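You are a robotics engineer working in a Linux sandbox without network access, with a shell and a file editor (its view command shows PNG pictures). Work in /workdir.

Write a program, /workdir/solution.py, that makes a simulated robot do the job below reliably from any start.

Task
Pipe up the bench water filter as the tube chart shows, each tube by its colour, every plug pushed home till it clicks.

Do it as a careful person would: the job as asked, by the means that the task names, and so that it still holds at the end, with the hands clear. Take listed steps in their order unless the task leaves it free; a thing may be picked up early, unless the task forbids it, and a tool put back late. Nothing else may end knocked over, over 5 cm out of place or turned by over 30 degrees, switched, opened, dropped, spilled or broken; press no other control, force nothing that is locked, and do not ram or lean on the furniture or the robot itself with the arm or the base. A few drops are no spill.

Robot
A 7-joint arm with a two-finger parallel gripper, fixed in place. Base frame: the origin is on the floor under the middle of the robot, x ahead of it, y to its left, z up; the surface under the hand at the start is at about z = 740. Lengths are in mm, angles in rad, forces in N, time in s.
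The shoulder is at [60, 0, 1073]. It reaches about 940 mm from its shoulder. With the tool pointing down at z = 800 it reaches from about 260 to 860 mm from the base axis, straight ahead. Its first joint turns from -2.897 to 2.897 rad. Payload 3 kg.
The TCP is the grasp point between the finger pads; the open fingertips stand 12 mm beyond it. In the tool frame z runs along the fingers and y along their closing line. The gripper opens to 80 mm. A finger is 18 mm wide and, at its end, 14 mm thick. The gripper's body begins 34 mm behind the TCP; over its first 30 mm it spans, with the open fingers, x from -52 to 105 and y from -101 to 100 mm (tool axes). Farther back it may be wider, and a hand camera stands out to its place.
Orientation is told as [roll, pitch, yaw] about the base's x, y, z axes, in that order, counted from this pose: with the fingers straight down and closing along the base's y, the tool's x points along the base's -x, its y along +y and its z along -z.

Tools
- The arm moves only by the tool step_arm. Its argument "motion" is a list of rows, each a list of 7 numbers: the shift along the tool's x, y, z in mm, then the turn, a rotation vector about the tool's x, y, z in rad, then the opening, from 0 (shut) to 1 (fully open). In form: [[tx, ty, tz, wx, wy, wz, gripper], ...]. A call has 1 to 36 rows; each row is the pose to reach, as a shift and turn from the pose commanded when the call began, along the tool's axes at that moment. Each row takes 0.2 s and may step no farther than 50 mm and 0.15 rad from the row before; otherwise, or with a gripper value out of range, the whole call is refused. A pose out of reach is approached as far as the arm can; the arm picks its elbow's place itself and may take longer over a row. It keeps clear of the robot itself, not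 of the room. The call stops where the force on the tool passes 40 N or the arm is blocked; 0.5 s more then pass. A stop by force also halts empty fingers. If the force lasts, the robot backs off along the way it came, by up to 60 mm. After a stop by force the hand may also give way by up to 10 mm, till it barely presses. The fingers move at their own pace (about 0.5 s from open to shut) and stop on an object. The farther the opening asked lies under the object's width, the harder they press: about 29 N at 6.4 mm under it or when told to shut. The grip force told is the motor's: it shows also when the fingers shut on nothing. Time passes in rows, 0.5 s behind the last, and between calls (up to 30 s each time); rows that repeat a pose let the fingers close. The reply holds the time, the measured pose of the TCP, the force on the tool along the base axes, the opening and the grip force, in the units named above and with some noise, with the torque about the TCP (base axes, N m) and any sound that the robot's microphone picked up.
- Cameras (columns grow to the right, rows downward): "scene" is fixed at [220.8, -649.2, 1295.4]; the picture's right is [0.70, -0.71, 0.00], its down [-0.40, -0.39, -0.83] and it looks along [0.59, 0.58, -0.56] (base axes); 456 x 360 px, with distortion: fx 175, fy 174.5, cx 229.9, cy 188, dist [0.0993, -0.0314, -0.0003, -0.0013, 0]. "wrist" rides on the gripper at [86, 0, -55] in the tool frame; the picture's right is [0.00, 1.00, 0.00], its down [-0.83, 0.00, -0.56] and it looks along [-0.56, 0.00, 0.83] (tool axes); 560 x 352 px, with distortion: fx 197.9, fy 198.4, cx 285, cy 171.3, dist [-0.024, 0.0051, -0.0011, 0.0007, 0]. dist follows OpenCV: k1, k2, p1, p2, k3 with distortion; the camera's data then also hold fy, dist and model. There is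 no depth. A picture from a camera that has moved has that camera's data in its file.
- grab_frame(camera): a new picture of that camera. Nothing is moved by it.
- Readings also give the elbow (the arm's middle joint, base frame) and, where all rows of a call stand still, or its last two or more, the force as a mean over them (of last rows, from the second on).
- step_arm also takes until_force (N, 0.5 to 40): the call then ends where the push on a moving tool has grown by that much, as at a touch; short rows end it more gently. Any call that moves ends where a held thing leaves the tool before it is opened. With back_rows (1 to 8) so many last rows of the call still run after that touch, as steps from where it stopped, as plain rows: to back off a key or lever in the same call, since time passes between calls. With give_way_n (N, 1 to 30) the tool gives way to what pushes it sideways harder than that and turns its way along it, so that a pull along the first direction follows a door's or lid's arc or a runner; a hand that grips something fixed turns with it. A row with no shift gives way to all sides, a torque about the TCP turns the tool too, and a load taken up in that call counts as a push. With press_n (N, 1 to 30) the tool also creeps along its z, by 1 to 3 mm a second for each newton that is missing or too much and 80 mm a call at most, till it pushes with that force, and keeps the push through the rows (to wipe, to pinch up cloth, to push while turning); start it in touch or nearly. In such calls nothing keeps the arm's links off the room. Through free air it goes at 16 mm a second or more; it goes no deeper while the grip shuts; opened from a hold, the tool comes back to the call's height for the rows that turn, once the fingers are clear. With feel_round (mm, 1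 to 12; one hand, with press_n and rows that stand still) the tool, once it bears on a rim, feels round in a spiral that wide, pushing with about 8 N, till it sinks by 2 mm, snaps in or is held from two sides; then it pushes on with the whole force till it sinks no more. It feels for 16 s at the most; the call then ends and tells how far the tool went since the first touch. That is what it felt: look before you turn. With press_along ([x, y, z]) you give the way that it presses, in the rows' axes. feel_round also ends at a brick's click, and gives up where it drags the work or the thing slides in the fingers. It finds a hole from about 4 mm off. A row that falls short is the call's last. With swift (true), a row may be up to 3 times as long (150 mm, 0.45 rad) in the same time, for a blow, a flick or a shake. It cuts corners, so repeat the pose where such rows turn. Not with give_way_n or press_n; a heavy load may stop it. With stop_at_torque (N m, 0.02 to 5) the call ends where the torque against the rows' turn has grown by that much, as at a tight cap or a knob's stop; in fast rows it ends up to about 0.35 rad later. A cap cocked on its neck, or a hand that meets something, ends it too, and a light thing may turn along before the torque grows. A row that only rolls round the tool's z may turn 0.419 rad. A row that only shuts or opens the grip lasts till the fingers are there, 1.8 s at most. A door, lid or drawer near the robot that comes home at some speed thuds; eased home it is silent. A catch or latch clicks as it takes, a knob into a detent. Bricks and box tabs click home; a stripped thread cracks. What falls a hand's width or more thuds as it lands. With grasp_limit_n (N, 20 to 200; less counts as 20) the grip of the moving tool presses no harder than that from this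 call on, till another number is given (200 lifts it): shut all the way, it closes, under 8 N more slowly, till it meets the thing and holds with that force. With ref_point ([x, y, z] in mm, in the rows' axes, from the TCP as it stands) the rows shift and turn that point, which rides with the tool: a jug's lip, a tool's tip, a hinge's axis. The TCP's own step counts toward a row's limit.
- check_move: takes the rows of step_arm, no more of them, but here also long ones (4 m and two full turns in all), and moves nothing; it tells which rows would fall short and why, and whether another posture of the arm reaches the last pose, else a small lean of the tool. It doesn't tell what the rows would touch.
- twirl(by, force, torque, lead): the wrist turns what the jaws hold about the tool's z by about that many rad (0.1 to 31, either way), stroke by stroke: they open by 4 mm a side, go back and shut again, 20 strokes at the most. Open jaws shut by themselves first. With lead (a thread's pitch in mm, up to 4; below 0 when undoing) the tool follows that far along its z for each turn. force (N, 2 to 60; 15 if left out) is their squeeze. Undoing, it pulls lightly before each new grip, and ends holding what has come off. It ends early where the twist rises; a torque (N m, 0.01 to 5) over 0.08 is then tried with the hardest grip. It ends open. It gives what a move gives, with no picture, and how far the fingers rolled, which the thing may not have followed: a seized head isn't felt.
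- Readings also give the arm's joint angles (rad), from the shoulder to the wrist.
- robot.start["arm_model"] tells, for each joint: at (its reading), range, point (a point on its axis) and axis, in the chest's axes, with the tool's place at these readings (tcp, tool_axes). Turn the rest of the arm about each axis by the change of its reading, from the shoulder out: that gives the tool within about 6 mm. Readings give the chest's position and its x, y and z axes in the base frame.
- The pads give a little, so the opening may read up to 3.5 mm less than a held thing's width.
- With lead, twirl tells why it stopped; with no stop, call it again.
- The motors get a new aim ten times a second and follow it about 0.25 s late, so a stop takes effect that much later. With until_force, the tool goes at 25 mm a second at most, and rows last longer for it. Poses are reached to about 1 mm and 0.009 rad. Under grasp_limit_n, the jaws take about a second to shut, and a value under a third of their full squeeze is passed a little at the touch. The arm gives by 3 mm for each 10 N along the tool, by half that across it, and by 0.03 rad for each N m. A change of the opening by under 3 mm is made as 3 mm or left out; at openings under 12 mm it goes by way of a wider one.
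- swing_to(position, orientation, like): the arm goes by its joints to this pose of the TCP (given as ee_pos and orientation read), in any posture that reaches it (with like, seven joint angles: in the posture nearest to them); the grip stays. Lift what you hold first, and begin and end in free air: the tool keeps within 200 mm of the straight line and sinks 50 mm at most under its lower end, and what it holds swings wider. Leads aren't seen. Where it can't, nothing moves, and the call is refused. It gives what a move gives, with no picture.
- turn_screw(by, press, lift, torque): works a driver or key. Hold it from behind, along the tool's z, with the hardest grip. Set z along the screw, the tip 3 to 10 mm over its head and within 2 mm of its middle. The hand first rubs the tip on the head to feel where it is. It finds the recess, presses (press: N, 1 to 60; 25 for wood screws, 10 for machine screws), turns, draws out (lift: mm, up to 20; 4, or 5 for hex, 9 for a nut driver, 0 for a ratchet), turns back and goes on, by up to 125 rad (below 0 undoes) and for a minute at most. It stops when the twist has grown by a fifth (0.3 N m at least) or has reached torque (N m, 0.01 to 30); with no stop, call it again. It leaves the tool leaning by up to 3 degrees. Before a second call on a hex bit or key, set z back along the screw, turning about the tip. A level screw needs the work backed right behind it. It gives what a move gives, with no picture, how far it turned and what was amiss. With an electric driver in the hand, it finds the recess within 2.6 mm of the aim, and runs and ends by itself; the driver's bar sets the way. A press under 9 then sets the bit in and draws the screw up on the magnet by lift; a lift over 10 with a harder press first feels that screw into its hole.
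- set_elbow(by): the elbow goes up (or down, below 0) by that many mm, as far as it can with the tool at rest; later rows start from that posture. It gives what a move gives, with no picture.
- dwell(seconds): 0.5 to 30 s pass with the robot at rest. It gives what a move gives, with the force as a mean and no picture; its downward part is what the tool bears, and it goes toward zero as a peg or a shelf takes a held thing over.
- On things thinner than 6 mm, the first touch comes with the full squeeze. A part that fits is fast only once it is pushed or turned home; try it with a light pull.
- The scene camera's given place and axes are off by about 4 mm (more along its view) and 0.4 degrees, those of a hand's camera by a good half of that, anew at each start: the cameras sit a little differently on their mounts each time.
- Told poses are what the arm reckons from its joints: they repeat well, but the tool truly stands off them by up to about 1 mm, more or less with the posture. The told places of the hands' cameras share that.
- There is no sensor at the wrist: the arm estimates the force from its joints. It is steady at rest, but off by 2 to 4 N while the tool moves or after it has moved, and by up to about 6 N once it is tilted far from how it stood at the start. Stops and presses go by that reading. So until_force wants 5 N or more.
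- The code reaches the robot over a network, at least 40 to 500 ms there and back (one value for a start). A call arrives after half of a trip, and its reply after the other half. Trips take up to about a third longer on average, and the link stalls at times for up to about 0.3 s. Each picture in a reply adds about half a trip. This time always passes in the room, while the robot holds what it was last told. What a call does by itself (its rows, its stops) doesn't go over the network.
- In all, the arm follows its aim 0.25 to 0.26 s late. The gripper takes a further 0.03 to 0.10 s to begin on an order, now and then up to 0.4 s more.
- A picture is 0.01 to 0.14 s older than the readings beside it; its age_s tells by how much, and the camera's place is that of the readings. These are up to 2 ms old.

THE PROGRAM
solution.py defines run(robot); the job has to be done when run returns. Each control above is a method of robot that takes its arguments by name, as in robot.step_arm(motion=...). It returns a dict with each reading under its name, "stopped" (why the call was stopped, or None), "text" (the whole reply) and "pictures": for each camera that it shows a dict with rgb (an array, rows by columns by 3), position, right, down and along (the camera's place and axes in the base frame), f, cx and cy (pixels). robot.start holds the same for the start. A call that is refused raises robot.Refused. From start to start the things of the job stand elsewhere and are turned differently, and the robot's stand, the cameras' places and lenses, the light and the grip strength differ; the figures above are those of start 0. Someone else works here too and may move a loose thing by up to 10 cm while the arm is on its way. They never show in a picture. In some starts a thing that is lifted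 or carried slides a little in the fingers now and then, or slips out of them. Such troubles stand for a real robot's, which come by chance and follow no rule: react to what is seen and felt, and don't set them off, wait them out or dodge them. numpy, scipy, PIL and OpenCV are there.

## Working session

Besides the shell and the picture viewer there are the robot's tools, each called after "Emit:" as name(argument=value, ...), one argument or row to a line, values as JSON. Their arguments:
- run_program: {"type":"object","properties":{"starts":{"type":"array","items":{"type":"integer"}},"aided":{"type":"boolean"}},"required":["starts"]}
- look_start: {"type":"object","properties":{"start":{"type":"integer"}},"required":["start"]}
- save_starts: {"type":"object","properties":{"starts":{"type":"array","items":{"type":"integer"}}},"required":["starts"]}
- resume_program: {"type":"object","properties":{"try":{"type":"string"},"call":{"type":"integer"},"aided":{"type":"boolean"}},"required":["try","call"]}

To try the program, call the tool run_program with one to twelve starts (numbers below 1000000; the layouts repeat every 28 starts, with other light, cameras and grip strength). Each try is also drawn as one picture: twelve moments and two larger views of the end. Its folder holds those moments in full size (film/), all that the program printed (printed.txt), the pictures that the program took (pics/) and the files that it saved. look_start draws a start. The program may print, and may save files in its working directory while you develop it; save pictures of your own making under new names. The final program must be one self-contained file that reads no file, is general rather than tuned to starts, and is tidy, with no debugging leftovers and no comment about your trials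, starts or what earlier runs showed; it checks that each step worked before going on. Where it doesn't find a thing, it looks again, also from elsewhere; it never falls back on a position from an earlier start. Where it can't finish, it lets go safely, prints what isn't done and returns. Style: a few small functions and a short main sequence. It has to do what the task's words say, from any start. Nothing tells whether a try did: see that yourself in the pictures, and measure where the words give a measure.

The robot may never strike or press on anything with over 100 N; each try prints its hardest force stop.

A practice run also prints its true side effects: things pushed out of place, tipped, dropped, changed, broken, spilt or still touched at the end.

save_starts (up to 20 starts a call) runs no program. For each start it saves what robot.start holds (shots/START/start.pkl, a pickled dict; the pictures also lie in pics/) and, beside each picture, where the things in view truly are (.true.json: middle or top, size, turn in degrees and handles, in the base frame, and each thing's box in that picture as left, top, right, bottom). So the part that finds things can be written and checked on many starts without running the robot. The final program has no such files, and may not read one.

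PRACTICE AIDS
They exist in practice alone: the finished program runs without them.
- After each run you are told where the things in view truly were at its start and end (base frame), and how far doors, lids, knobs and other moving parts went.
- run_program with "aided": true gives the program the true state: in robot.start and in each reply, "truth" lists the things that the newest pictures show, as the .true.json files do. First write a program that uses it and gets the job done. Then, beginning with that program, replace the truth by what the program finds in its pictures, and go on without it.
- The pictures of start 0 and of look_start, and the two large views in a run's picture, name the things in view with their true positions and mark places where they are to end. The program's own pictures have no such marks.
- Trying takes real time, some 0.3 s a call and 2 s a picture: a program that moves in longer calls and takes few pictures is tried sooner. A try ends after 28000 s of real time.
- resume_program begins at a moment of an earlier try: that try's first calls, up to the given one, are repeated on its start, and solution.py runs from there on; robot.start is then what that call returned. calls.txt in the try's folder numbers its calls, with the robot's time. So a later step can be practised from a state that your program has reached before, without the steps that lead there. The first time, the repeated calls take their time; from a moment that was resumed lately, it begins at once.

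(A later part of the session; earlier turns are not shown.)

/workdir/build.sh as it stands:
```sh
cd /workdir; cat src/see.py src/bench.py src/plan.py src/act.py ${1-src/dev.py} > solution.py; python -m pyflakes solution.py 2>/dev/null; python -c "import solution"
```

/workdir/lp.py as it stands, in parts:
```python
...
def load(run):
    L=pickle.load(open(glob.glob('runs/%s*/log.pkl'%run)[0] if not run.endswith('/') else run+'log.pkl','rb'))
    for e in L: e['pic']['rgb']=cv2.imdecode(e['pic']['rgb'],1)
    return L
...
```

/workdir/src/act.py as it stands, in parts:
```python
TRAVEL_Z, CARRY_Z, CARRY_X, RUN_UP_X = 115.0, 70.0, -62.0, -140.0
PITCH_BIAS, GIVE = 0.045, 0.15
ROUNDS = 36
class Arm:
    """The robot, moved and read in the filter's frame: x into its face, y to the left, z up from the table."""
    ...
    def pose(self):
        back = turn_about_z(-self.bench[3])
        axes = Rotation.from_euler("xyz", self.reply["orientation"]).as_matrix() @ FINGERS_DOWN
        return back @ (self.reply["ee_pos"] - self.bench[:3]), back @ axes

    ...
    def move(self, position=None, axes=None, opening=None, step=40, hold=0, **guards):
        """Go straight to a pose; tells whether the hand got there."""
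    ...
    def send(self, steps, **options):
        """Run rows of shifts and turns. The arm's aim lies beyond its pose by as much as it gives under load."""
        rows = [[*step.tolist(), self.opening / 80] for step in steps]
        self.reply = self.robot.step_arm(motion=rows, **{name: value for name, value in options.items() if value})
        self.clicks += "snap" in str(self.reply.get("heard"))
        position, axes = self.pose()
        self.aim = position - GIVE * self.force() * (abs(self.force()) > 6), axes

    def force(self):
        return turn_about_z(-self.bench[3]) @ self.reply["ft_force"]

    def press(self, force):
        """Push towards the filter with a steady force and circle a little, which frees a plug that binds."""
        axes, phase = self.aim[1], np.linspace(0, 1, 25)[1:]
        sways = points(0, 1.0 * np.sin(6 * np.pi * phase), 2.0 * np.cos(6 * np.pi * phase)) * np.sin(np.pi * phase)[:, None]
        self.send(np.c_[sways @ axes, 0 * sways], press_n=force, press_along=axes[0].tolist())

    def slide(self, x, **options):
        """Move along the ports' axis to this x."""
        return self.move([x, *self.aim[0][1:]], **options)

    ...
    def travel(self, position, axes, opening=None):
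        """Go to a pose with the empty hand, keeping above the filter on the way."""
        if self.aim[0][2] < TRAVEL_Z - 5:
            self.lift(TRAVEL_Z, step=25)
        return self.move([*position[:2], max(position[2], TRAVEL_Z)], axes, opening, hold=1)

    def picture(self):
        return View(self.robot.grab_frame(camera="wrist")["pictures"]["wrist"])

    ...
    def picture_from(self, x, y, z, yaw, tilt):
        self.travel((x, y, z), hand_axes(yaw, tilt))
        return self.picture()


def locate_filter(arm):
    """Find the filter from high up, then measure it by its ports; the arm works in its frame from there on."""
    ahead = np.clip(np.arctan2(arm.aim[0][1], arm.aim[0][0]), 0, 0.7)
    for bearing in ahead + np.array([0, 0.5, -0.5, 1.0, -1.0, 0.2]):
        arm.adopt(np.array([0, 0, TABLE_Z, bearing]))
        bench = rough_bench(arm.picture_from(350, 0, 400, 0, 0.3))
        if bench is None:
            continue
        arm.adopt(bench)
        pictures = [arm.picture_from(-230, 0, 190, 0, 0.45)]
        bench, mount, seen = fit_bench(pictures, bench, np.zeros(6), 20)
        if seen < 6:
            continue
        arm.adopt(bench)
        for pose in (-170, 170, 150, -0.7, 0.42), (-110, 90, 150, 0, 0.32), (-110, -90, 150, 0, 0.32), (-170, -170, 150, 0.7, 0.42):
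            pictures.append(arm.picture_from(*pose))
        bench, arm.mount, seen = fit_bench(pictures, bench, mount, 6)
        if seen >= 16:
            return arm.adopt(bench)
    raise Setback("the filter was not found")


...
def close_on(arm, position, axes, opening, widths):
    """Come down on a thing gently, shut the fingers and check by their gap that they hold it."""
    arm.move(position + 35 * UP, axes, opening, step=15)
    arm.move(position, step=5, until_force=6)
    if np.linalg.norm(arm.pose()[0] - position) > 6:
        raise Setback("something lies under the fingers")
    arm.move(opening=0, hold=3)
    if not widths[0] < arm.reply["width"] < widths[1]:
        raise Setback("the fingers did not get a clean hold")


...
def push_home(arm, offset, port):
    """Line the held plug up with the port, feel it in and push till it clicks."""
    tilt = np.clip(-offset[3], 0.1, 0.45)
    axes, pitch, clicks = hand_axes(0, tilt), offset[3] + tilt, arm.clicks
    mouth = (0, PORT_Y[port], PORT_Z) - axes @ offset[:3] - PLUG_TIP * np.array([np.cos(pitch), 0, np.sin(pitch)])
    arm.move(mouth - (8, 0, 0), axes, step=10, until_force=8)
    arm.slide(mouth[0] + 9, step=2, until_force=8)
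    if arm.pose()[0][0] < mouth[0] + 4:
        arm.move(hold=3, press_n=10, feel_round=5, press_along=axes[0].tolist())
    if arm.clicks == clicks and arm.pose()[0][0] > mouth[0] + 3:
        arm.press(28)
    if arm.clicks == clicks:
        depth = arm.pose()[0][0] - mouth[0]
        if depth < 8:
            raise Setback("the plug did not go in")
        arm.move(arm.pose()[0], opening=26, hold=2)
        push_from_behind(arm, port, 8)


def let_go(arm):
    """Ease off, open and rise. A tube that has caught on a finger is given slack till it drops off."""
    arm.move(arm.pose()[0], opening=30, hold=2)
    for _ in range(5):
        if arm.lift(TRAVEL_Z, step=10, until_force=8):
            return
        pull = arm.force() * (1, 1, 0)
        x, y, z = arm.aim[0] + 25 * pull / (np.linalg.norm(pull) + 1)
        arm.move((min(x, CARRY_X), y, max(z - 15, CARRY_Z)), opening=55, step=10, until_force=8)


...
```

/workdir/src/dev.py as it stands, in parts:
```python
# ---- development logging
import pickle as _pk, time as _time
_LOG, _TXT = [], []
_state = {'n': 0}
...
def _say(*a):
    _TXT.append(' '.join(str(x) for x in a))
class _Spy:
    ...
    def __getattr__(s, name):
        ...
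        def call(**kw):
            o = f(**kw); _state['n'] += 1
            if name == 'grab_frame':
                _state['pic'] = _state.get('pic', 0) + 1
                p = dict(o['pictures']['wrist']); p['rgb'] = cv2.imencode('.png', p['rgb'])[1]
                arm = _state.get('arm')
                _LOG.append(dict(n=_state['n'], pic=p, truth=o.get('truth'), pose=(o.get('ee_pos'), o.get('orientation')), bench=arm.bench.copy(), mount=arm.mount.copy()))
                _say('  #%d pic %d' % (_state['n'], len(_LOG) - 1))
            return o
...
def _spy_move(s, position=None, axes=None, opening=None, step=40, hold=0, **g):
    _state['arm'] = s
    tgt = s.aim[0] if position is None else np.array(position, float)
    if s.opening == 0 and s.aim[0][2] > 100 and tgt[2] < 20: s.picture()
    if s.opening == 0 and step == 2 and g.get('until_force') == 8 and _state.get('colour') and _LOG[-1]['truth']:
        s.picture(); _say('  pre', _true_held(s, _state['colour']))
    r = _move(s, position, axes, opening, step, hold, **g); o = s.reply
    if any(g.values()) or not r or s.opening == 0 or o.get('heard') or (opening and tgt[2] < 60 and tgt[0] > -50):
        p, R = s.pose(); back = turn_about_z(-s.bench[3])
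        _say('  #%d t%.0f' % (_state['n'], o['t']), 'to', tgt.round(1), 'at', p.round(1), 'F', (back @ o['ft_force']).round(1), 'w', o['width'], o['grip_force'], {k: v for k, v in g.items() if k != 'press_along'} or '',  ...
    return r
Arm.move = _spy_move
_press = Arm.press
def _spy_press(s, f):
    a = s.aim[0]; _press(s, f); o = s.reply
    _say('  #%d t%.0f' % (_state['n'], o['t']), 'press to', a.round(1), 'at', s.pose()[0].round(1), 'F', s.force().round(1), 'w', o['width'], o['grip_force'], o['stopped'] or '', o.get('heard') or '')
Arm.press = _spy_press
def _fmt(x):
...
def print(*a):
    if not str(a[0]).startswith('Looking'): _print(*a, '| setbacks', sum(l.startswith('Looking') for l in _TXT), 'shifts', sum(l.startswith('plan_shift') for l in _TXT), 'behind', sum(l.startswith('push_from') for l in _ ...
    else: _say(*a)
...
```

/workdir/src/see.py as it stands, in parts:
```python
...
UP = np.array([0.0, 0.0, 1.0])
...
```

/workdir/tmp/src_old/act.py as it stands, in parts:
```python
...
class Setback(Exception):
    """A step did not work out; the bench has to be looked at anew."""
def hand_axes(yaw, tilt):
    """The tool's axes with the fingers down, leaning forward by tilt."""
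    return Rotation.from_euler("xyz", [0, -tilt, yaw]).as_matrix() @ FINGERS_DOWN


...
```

```bash
cd /workdir && ls runs/019_start1 | head; grep -n "^16[3-8] \|^16[3-8]:" runs/019_start1/calls.txt | cut -c1-400; head -5 runs/019_start1/calls.txt | cut -c1-300; grep "NOT" runs/019_start1/log.txt | head -3 | cut -c1-500; grep -h "NOT" runs/018_*/log.txt | cut -c1-100
```

```text
calls.txt
film
film.png
log.pkl
log.txt
pics
printed.txt
solution.py
163:163 326.8 s grab_frame
164:164 329.4 s step_arm
165:165 329.5 s grab_frame
166:166 335.0 s step_arm
167:167 335.8 s step_arm
168:168 335.9 s grab_frame
1 2.2 s step_arm
2 2.3 s grab_frame
3 5.4 s step_arm
4 5.5 s grab_frame
5 8.1 s step_arm
  #166 t335 to [-133.5  298.2  115. ] at [-131.   194.4  142.6] F [-1.9 -1.3  1.7] w 30.3 0.1     NOT rad) joints allow a turn about the tool's z of: [0.873, -4.712] chest position: [0.1, -0.1, 1073.1] chest axes: [[1.0, 0.0, 0.0], [0.0, 1.0, 0.0], [0.0, 0.0, 1.0]] stops so far: 2, the hardest at 44 N
  #167 t336 to [-130.  300.  260.] at [-131.1  194.4  143.5] F [-2.   0.   1.6] w 30.3 0.1     NOT rad) joints allow a turn about the tool's z of: [0.873, -4.712] chest position: [0.1, -0.1, 1073.1] chest axes: [[1.0, 0.0, 0.0], [0.0, 1.0, 0.0], [0.0, 0.0, 1.0]] stops so far: 2, the hardest at 44 N
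  #173 t345 to [-133.9  297.6  115. ] at [-133.   191.3  145.7] F [-1.7 -2.1  1.9] w 30.3 0.0     NOT ints allow a turn about the tool's z of: [0.873, -4.712] chest position: [0.1, -0.1, 1073.1] chest axes: [[1.0, 0.0001, 0.0], [-0.0001, 1.0, 0.0], [0.0, 0.0, 1.0]] stops so far: 2, the hardest at 44 N
  #3 t5 to [-230.    0.  190.] at [-247.5   25.4  266.2] F [ 0.6 -0.7  1.3] w 80.0 0.0     NOT t's b
  #5 t6 to [-170.  170.  150.] at [-247.5   36.8  265.7] F [ 0.4 -0.2  0.7] w 80.0 0.0     NOT robot
  #88 t178 to [-202.7  -14.3   13.5] at [-202.2  -13.9   13.1] F [-1.7 -1.6  1.2] w 4.8 44.7  stoppe
  #238 t482 to [-130. -250.  260.] at [-135.1 -250.4  258.2] F [-1.6 -1.   1.5] w 30.3 0.1     NOT .
  #174 t360 to [-130. -250.  260.] at [-134.6 -250.5  260.2] F [ 2.  -0.9  0.8] w 30.2 0.0     NOT .
```

View /workdir/runs/019_start1/film.png

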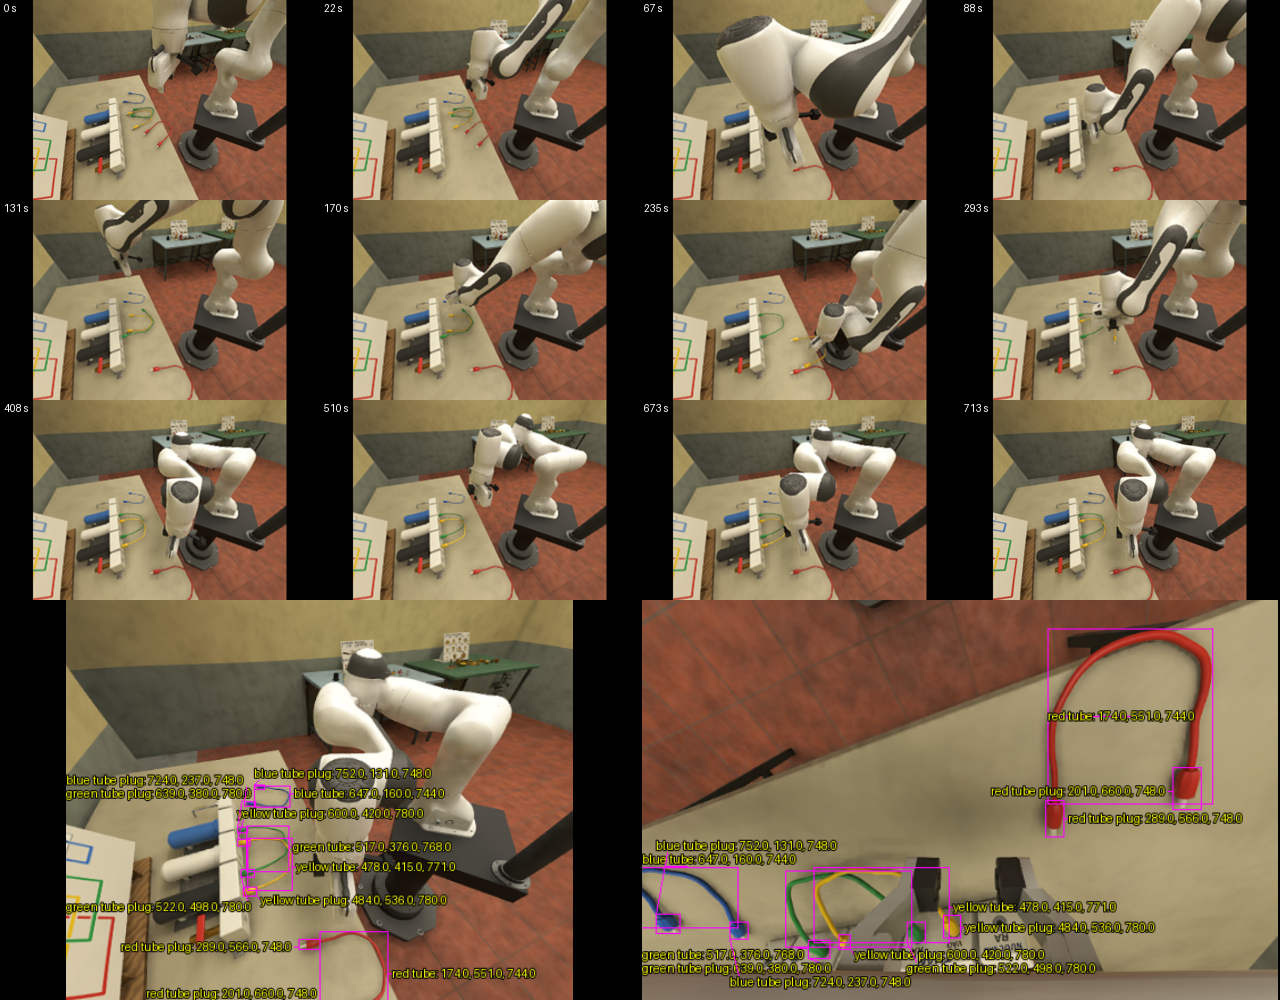

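```bash
cd /workdir && grep -l "#3 t5 to" runs/018_*/log.txt; head -22 $(grep -l "#3 t5 to" runs/018_*/log.txt) | cut -c1-330; python - <<'E'
import pickle
s=pickle.load(open('shots/0/start.pkl','rb')); print([k for k in s]); print(s['text'][:1500]); print(s['arm_model'])
E
```

```text
runs/018_start0/log.txt
  #2 pic 0
  #3 t5 to [-230.    0.  190.] at [-247.5   25.4  266.2] F [ 0.6 -0.7  1.3] w 80.0 0.0     NOT t's body; short by 7.0 mm and 0.0 rad) joints allow a turn about the tool's z of: [1.396, 0.0] chest position: [0.1, 0.0, 1073.1] chest axes: [[1.0, 0.0001, 0.0], [-0.0001, 1.0, 0.0], [0.0, 0.0, 1.0]]
  #4 pic 1
fit_bench ([626.55 -48.22 739.87   0.01], [-0.    0.43 -0.28  0.   -0.   -0.  ], 8)
  #5 t6 to [-170.  170.  150.] at [-247.5   36.8  265.7] F [ 0.4 -0.2  0.7] w 80.0 0.0     NOT robot's body; short by 31.0 mm and 0.122 rad) joints allow a turn about the tool's z of: [1.396, 0.0] chest position: [0.1, 0.0, 1073.1] chest axes: [[1.0, 0.0, 0.0], [0.0, 1.0, 0.0], [0.0, 0.0, 1.0]]
  #6 pic 2
  #8 pic 3
  #10 pic 4
  #12 pic 5
fit_bench ([627.62 -48.12 740.01   0.  ], [ 0.66 -0.53  0.1   0.01  0.   -0.01], 37)
  #14 pic 6
learn_chart rygrygbb
  #16 pic 7
  #18 pic 8
  #20 pic 9
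update filled [] pic 8 g (-121,72,8,-0.3) (-156,-33,7,-0.3) | y(under r) (-64,119,8,0.0) (-66,229,9,0.0) | r (-136,190,10,0.3) (-157,290,8,0.2) | b (-153,-208,8,0.3) (-118,-313,8,0.3)
choose green(None)
plan_shift ([-259.23   64.58   13.5 ], [-259.6  -27. ], 0.359, 110.000)
  #23 t31 to [-259.2   64.6   13.5] at [-257.8   64.9   13.6] F [ 2.1 -0.9  0.7] w 25.5 0.0 {'until_force': 6}    
  #24 t33 to [-259.2   64.6   13.5] at [-257.8   64.8   13.6] F [ 1.9 -0.9  1. ] w 5.2 28.4     
  #25 t37 to [-259.2   64.6  110. ] at [-258.3   64.5  109.9] F [ 0.7 -0.4 -1.5] w 5.2 29.6 {'until_force': 10}    
  #26 t38 to [-259.6   64.6  110. ] at [-258.3   64.7  109.8] F [ 0.6 -0.6 -1.3] w 5.2 28.9 {'until_force': 10}    
['stopped', 'text', 't', 'ee_pos', 'orientation', 'ft_force', 'torque', 'width', 'grip_force', 'joint angles', 'elbow', 'chest position', 'chest axes', 'pictures', 'arm_model']
t: 0.0
ee_pos: [505.8, 44.7, 1014.3]
orientation: [0.0, 0.0, 0.002]
ft_force: [0.0, 0.0, 0.0]
torque: [0.0, 0.0, 0.0]
width: 80.0
grip_force: 0.1
joint angles: [0.077, -0.225, 0.023, 2.478, 0.005, 0.888, 0.093]
elbow: [70.0, 3.0, 1398.9]
chest position: [0.1, 0.0, 1073.1]
chest axes: [[1.0, 0.0, 0.0], [0.0, 1.0, 0.0], [0.0, 0.0, 1.0]]
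{'at': [0.0761, -0.22445, 0.02321, 2.47767, 0.00611, 0.88907, 0.09233], 'range': [[-2.86234, 2.86234], [-1.72788, 1.72788], [-2.86234, 2.86234], [0.10472, 3.03687], [-2.86234, 2.86234], [-0.57596, 3.12414], [-3.64774, 2.07694]], 'point': [[60.0, 0.0, 0.0], [60.0, 0.0, 0.0], [-10.1, -5.3, 308.1], [69.9, 2.7, 326.4], [418.3, 36.3, 148.2], [418.3, 36.3, 148.2], [505.8, 44.5, 41.2]], 'axis': [[0.0, 0.0, 1.0], [-0.076, 0.9971, 0.0], [-0.2219, -0.0169, 0.9749], [-0.0985, 0.9951, -0.0052], [0.7725, 0.0732, -0.6308], [-0.0947, 0.9955, -0.0004], [-0.0008, -0.0005, -1.0]], 'slides': [False, False, False, False, False, False, False], 'tcp': [505.8, 44.5, -58.8], 'tool_axes': [[-1.0, -0.0025, 0.0008], [-0.0025, 1.0, -0.0005], [-0.0008, -0.0005, -1.0]]}
```

```bash
cd /workdir && python - <<'E'
s=open('src/act.py').read()
a=s.index("    def press(self, force):"); b=s.index("    def slide(self")
s=s[:a]+'''    def push(self, force, shifts=np.zeros((4, 3)), **options):
        """Keep up a force towards the filter while the hand makes these shifts."""
        axes = self.aim[1]
        self.send(np.c_[shifts @ axes, 0 * shifts], press_n=force, press_along=axes[0].tolist(), **options)

    def press(self, force):
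        """Push till a plug clicks, then ease off. Swaying and yielding to the side load free a plug that binds."""
        clicks, phase, relief = self.clicks, np.linspace(0, 1, 17)[1:, None], 1.5 * UP
        sway = (np.sin(4 * np.pi * phase) * (0, 1, 0) + np.cos(4 * np.pi * phase) * (0, 0, 2)) * np.sin(np.pi * phase)
        for _ in range(3):
            self.push(force, sway + relief * np.minimum(3 * phase, 1))
            if self.clicks > clicks:
                break
            relief = GIVE * (self.force() - 2 * UP) * (0, 1, 1)
        self.push(4)

    def raise_elbow(self):
        """The elbow wanders sideways as the hand goes to and fro, which costs reach."""
        sideways = np.cross(UP, self.reply["ee_pos"])
        if abs(sideways @ self.reply["elbow"]) > 80 * np.linalg.norm(sideways):
            self.reply = self.robot.set_elbow(by=300)

'''+s[b:]
s=s.replace("PITCH_BIAS, GIVE = 0.045, 0.15","PITCH_BIAS, GIVE = 0.05, 0.25")
s=s.replace("arm.move(hold=3, press_n=10, feel_round=5, press_along=axes[0].tolist())","arm.push(10, feel_round=5)")
s=s.replace("""        self.travel((x, y, z), hand_axes(yaw, tilt))
        return self.picture()""","""        self.travel((x, y, z), hand_axes(yaw, tilt))
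        self.raise_elbow()
        return self.picture()""")
s=s.replace("arm.picture_from(-230, 0, 190, 0, 0.45)","arm.picture_from(-190, 0, 170, 0, 0.4)")
s=s.replace("""    arm.move(position, step=5, until_force=6)
    if np.linalg.norm(arm.pose()[0] - position) > 6:
        raise Setback("something lies under the fingers")
    arm.move(opening=0, hold=3)
""","""    free = arm.move(position + 4 * UP, step=5, until_force=6) and arm.move(position, step=1, until_force=6)
    if np.linalg.norm(arm.pose()[0] - position) > 6:
        raise Setback("something lies under the fingers")
    if not free or arm.force()[2] > 3.5:
        arm.move(arm.pose()[0] + UP)
    arm.move(opening=0, hold=3)
""")
s=s.replace("        arm.move(arm.pose()[0], opening=26, hold=2)\n","        arm.slide(arm.pose()[0][0] - 1, opening=26, hold=2)\n")
s=s.replace("    arm.move(arm.pose()[0], opening=30, hold=2)\n","    arm.slide(arm.pose()[0][0] - 1, opening=30, hold=2)\n")
open('src/act.py','w').write(s)
s=open('src/dev.py').read()
s=s.replace("""_press = Arm.press
def _spy_press(s, f):
    a = s.aim[0]; _press(s, f); o = s.reply
    _say('  #%d t%.0f' % (_state['n'], o['t']), 'press to',""","""_press = Arm.push
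def _spy_press(s, f, *r, **k):
    a = s.aim[0]; _press(s, f, *r, **k); o = s.reply
    _say('  #%d t%.0f' % (_state['n'], o['t']), 'feel' if k else '', 'press to',""").replace("Arm.press = _spy_press","Arm.push = _spy_press")
s=s.replace("'NOT '+o['text'][-200:].replace('\\n',' ')","'NOT ' + ' '.join(_re.findall(r'.{0,90}short by.{0,25}', o['text'].replace('\\n',' '))) + str(o['joint angles'])")
s=s.replace("import pickle as _pk,","import re as _re, pickle as _pk,")
s=s.replace("""            if name == 'grab_frame':""","""            if name == 'set_elbow': _say('  elbow', _state['arm'].reply['elbow'], o['elbow'], o['t'] - _state['arm'].reply['t'], o['stopped'], o['joint angles'])
            if name == 'grab_frame':""")
open('src/dev.py','w').write(s)
E
sh build.sh
```

```text
(no output)
```

Emit:
run_program(
  starts=[1,4,5,6],
  aided=true,
)

```text
start 1: the program ran to its end; ended at 604 s after 335 calls; force stops 0; side effects: none; picture: runs/020_start1/film.png
truly, at the start (base frame, mm): red tube middle [342.0, 339.0, 744.0]; red tube plug middle [321.0, 446.0, 748.0], turned -19.0 degrees; red tube plug middle [425.0, 409.0, 748.0], turned -19.0 degrees; yellow tube middle [503.0, 296.0, 744.0]; yellow tube plug middle [511.0, 408.0, 748.0], turned -36.0 degrees; yellow tube plug middle [615.0, 328.0, 748.0], turned -46.0 degrees; green tube middle [510.0, 265.0, 746.0]; green tube plug middle [584.0, 333.0, 748.0], turned -76.0 degrees; green tube plug middle [605.0, 279.0, 748.0], turned -50.0 degrees; blue tube middle [647.0, 160.0, 744.0]; blue tube plug middle [724.0, 237.0, 748.0], turned -75.0 degrees; blue tube plug middle [752.0, 131.0, 748.0], turned -75.0 degrees
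truly, at the end (base frame, mm): red tube middle [437.0, 457.0, 772.0]; red tube plug middle [439.0, 580.0, 780.0], turned -45.0 degrees; red tube plug middle [561.0, 458.0, 780.0], turned -46.0 degrees; yellow tube middle [478.0, 415.0, 771.0]; yellow tube plug middle [484.0, 536.0, 780.0], turned -45.0 degrees; yellow tube plug middle [599.0, 420.0, 780.0], turned -46.0 degrees; green tube middle [517.0, 376.0, 768.0]; green tube plug middle [522.0, 498.0, 780.0], turned -44.0 degrees; green tube plug middle [639.0, 380.0, 780.0], turned -45.0 degrees; blue tube middle [632.0, 253.0, 770.0]; blue tube plug middle [677.0, 342.0, 780.0], turned -46.0 degrees; blue tube plug middle [722.0, 298.0, 780.0], turned -45.0 degrees
All eight plugs have clicked home. | setbacks 4 shifts 3 behind 0

start 4: the program ran to its end; ended at 558 s after 278 calls; force stops 0; side effects: none; picture: runs/020_start4/film.png
truly, at the start (base frame, mm): red tube middle [260.0, 319.0, 744.0]; red tube plug middle [308.0, 417.0, 748.0], turned -56.0 degrees; red tube plug middle [369.0, 325.0, 748.0], turned -56.0 degrees; yellow tube middle [507.0, 139.0, 746.0]; yellow tube plug middle [492.0, 238.0, 748.0], turned -24.0 degrees; yellow tube plug middle [568.0, 223.0, 748.0], turned -6.0 degrees; green tube middle [510.0, 116.0, 744.0]; green tube plug middle [545.0, 225.0, 748.0], turned -46.0 degrees; green tube plug middle [616.0, 133.0, 748.0], turned -49.0 degrees; blue tube middle [606.0, -10.0, 744.0]; blue tube plug middle [628.0, 97.0, 748.0], turned -42.0 degrees; blue tube plug middle [710.0, 24.0, 748.0], turned -42.0 degrees
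truly, at the end (base frame, mm): red tube middle [438.0, 315.0, 773.0]; red tube plug middle [439.0, 439.0, 780.0], turned -45.0 degrees; red tube plug middle [561.0, 317.0, 780.0], turned -46.0 degrees; yellow tube middle [478.0, 273.0, 770.0]; yellow tube plug middle [484.0, 394.0, 780.0], turned -45.0 degrees; yellow tube plug middle [599.0, 279.0, 780.0], turned -46.0 degrees; green tube middle [517.0, 235.0, 768.0]; green tube plug middle [522.0, 356.0, 780.0], turned -45.0 degrees; green tube plug middle [639.0, 239.0, 780.0], turned -45.0 degrees; blue tube middle [632.0, 112.0, 770.0]; blue tube plug middle [677.0, 201.0, 780.0], turned -45.0 degrees; blue tube plug middle [722.0, 156.0, 780.0], turned -45.0 degrees
All eight plugs have clicked home. | setbacks 0 shifts 3 behind 0

start 5: the program ran to its end; ended at 1972 s after 935 calls; force stops 0; side effects: none; picture: runs/020_start5/film.png
truly, at the start (base frame, mm): red tube middle [151.0, 485.0, 744.0]; red tube plug middle [221.0, 569.0, 748.0], turned -70.0 degrees; red tube plug middle [259.0, 466.0, 748.0], turned -70.0 degrees; yellow tube middle [305.0, 265.0, 744.0]; yellow tube plug middle [317.0, 374.0, 748.0], turned -36.0 degrees; yellow tube plug middle [406.0, 309.0, 748.0], turned -36.0 degrees; green tube middle [386.0, 128.0, 744.0]; green tube plug middle [393.0, 238.0, 748.0], turned -34.0 degrees; green tube plug middle [484.0, 176.0, 748.0], turned -34.0 degrees; blue tube middle [651.0, 120.0, 747.0]; blue tube plug middle [754.0, 87.0, 748.0], turned -78.0 degrees
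truly, at the end (base frame, mm): red tube middle [68.0, 457.0, 744.0]; red tube plug middle [82.0, 559.0, 748.0], turned -40.0 degrees; red tube plug middle [162.0, 510.0, 748.0], turned -31.0 degrees; yellow tube middle [370.0, 251.0, 757.0]; yellow tube plug middle [289.0, 351.0, 749.0], turned 7.0 degrees; green tube middle [411.0, 270.0, 767.0]; green tube plug middle [416.0, 392.0, 780.0], turned -44.0 degrees; blue tube middle [651.0, 120.0, 747.0]; blue tube plug middle [754.0, 87.0, 748.0], turned -78.0 degrees; tube chart middle [626.0, 612.0, 903.0], turned -43.0 degrees
Not home: red (port 1 from the left), yellow (port 2 from the left), red (port 4 from the left), blue (port 7 from the left), blue (port 8 from the left) | setbacks 30 shifts 3 behind 0

start 6: the program ran to its end; ended at 662 s after 339 calls; force stops 0; side effects: none; picture: runs/020_start6/film.png
truly, at the start (base frame, mm): red tube middle [191.0, 491.0, 744.0]; red tube plug middle [274.0, 562.0, 748.0], turned -80.0 degrees; red tube plug middle [293.0, 453.0, 748.0], turned -80.0 degrees; yellow tube middle [328.0, 381.0, 744.0]; yellow tube plug middle [347.0, 489.0, 748.0], turned -40.0 degrees; yellow tube plug middle [431.0, 417.0, 748.0], turned -40.0 degrees; green tube middle [418.0, 283.0, 744.0]; green tube plug middle [460.0, 384.0, 748.0], turned -53.0 degrees; green tube plug middle [527.0, 296.0, 748.0], turned -52.0 degrees; blue tube middle [451.0, 117.0, 742.0]; blue tube plug middle [496.0, 217.0, 748.0], turned -55.0 degrees; blue tube plug middle [560.0, 127.0, 748.0], turned -55.0 degrees
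truly, at the end (base frame, mm): red tube middle [402.0, 421.0, 773.0]; red tube plug middle [404.0, 545.0, 780.0], turned -45.0 degrees; red tube plug middle [526.0, 423.0, 780.0], turned -46.0 degrees; yellow tube middle [442.0, 380.0, 770.0]; yellow tube plug middle [448.0, 501.0, 780.0], turned -45.0 degrees; yellow tube plug middle [564.0, 385.0, 780.0], turned -45.0 degrees; green tube middle [482.0, 341.0, 767.0]; green tube plug middle [486.0, 462.0, 780.0], turned -45.0 degrees; green tube plug middle [604.0, 345.0, 780.0], turned -45.0 degrees; blue tube middle [597.0, 217.0, 769.0]; blue tube plug middle [642.0, 307.0, 780.0], turned -45.0 degrees; blue tube plug middle [687.0, 262.0, 780.0], turned -45.0 degrees
All eight plugs have clicked home. | setbacks 2 shifts 5 behind 0
```

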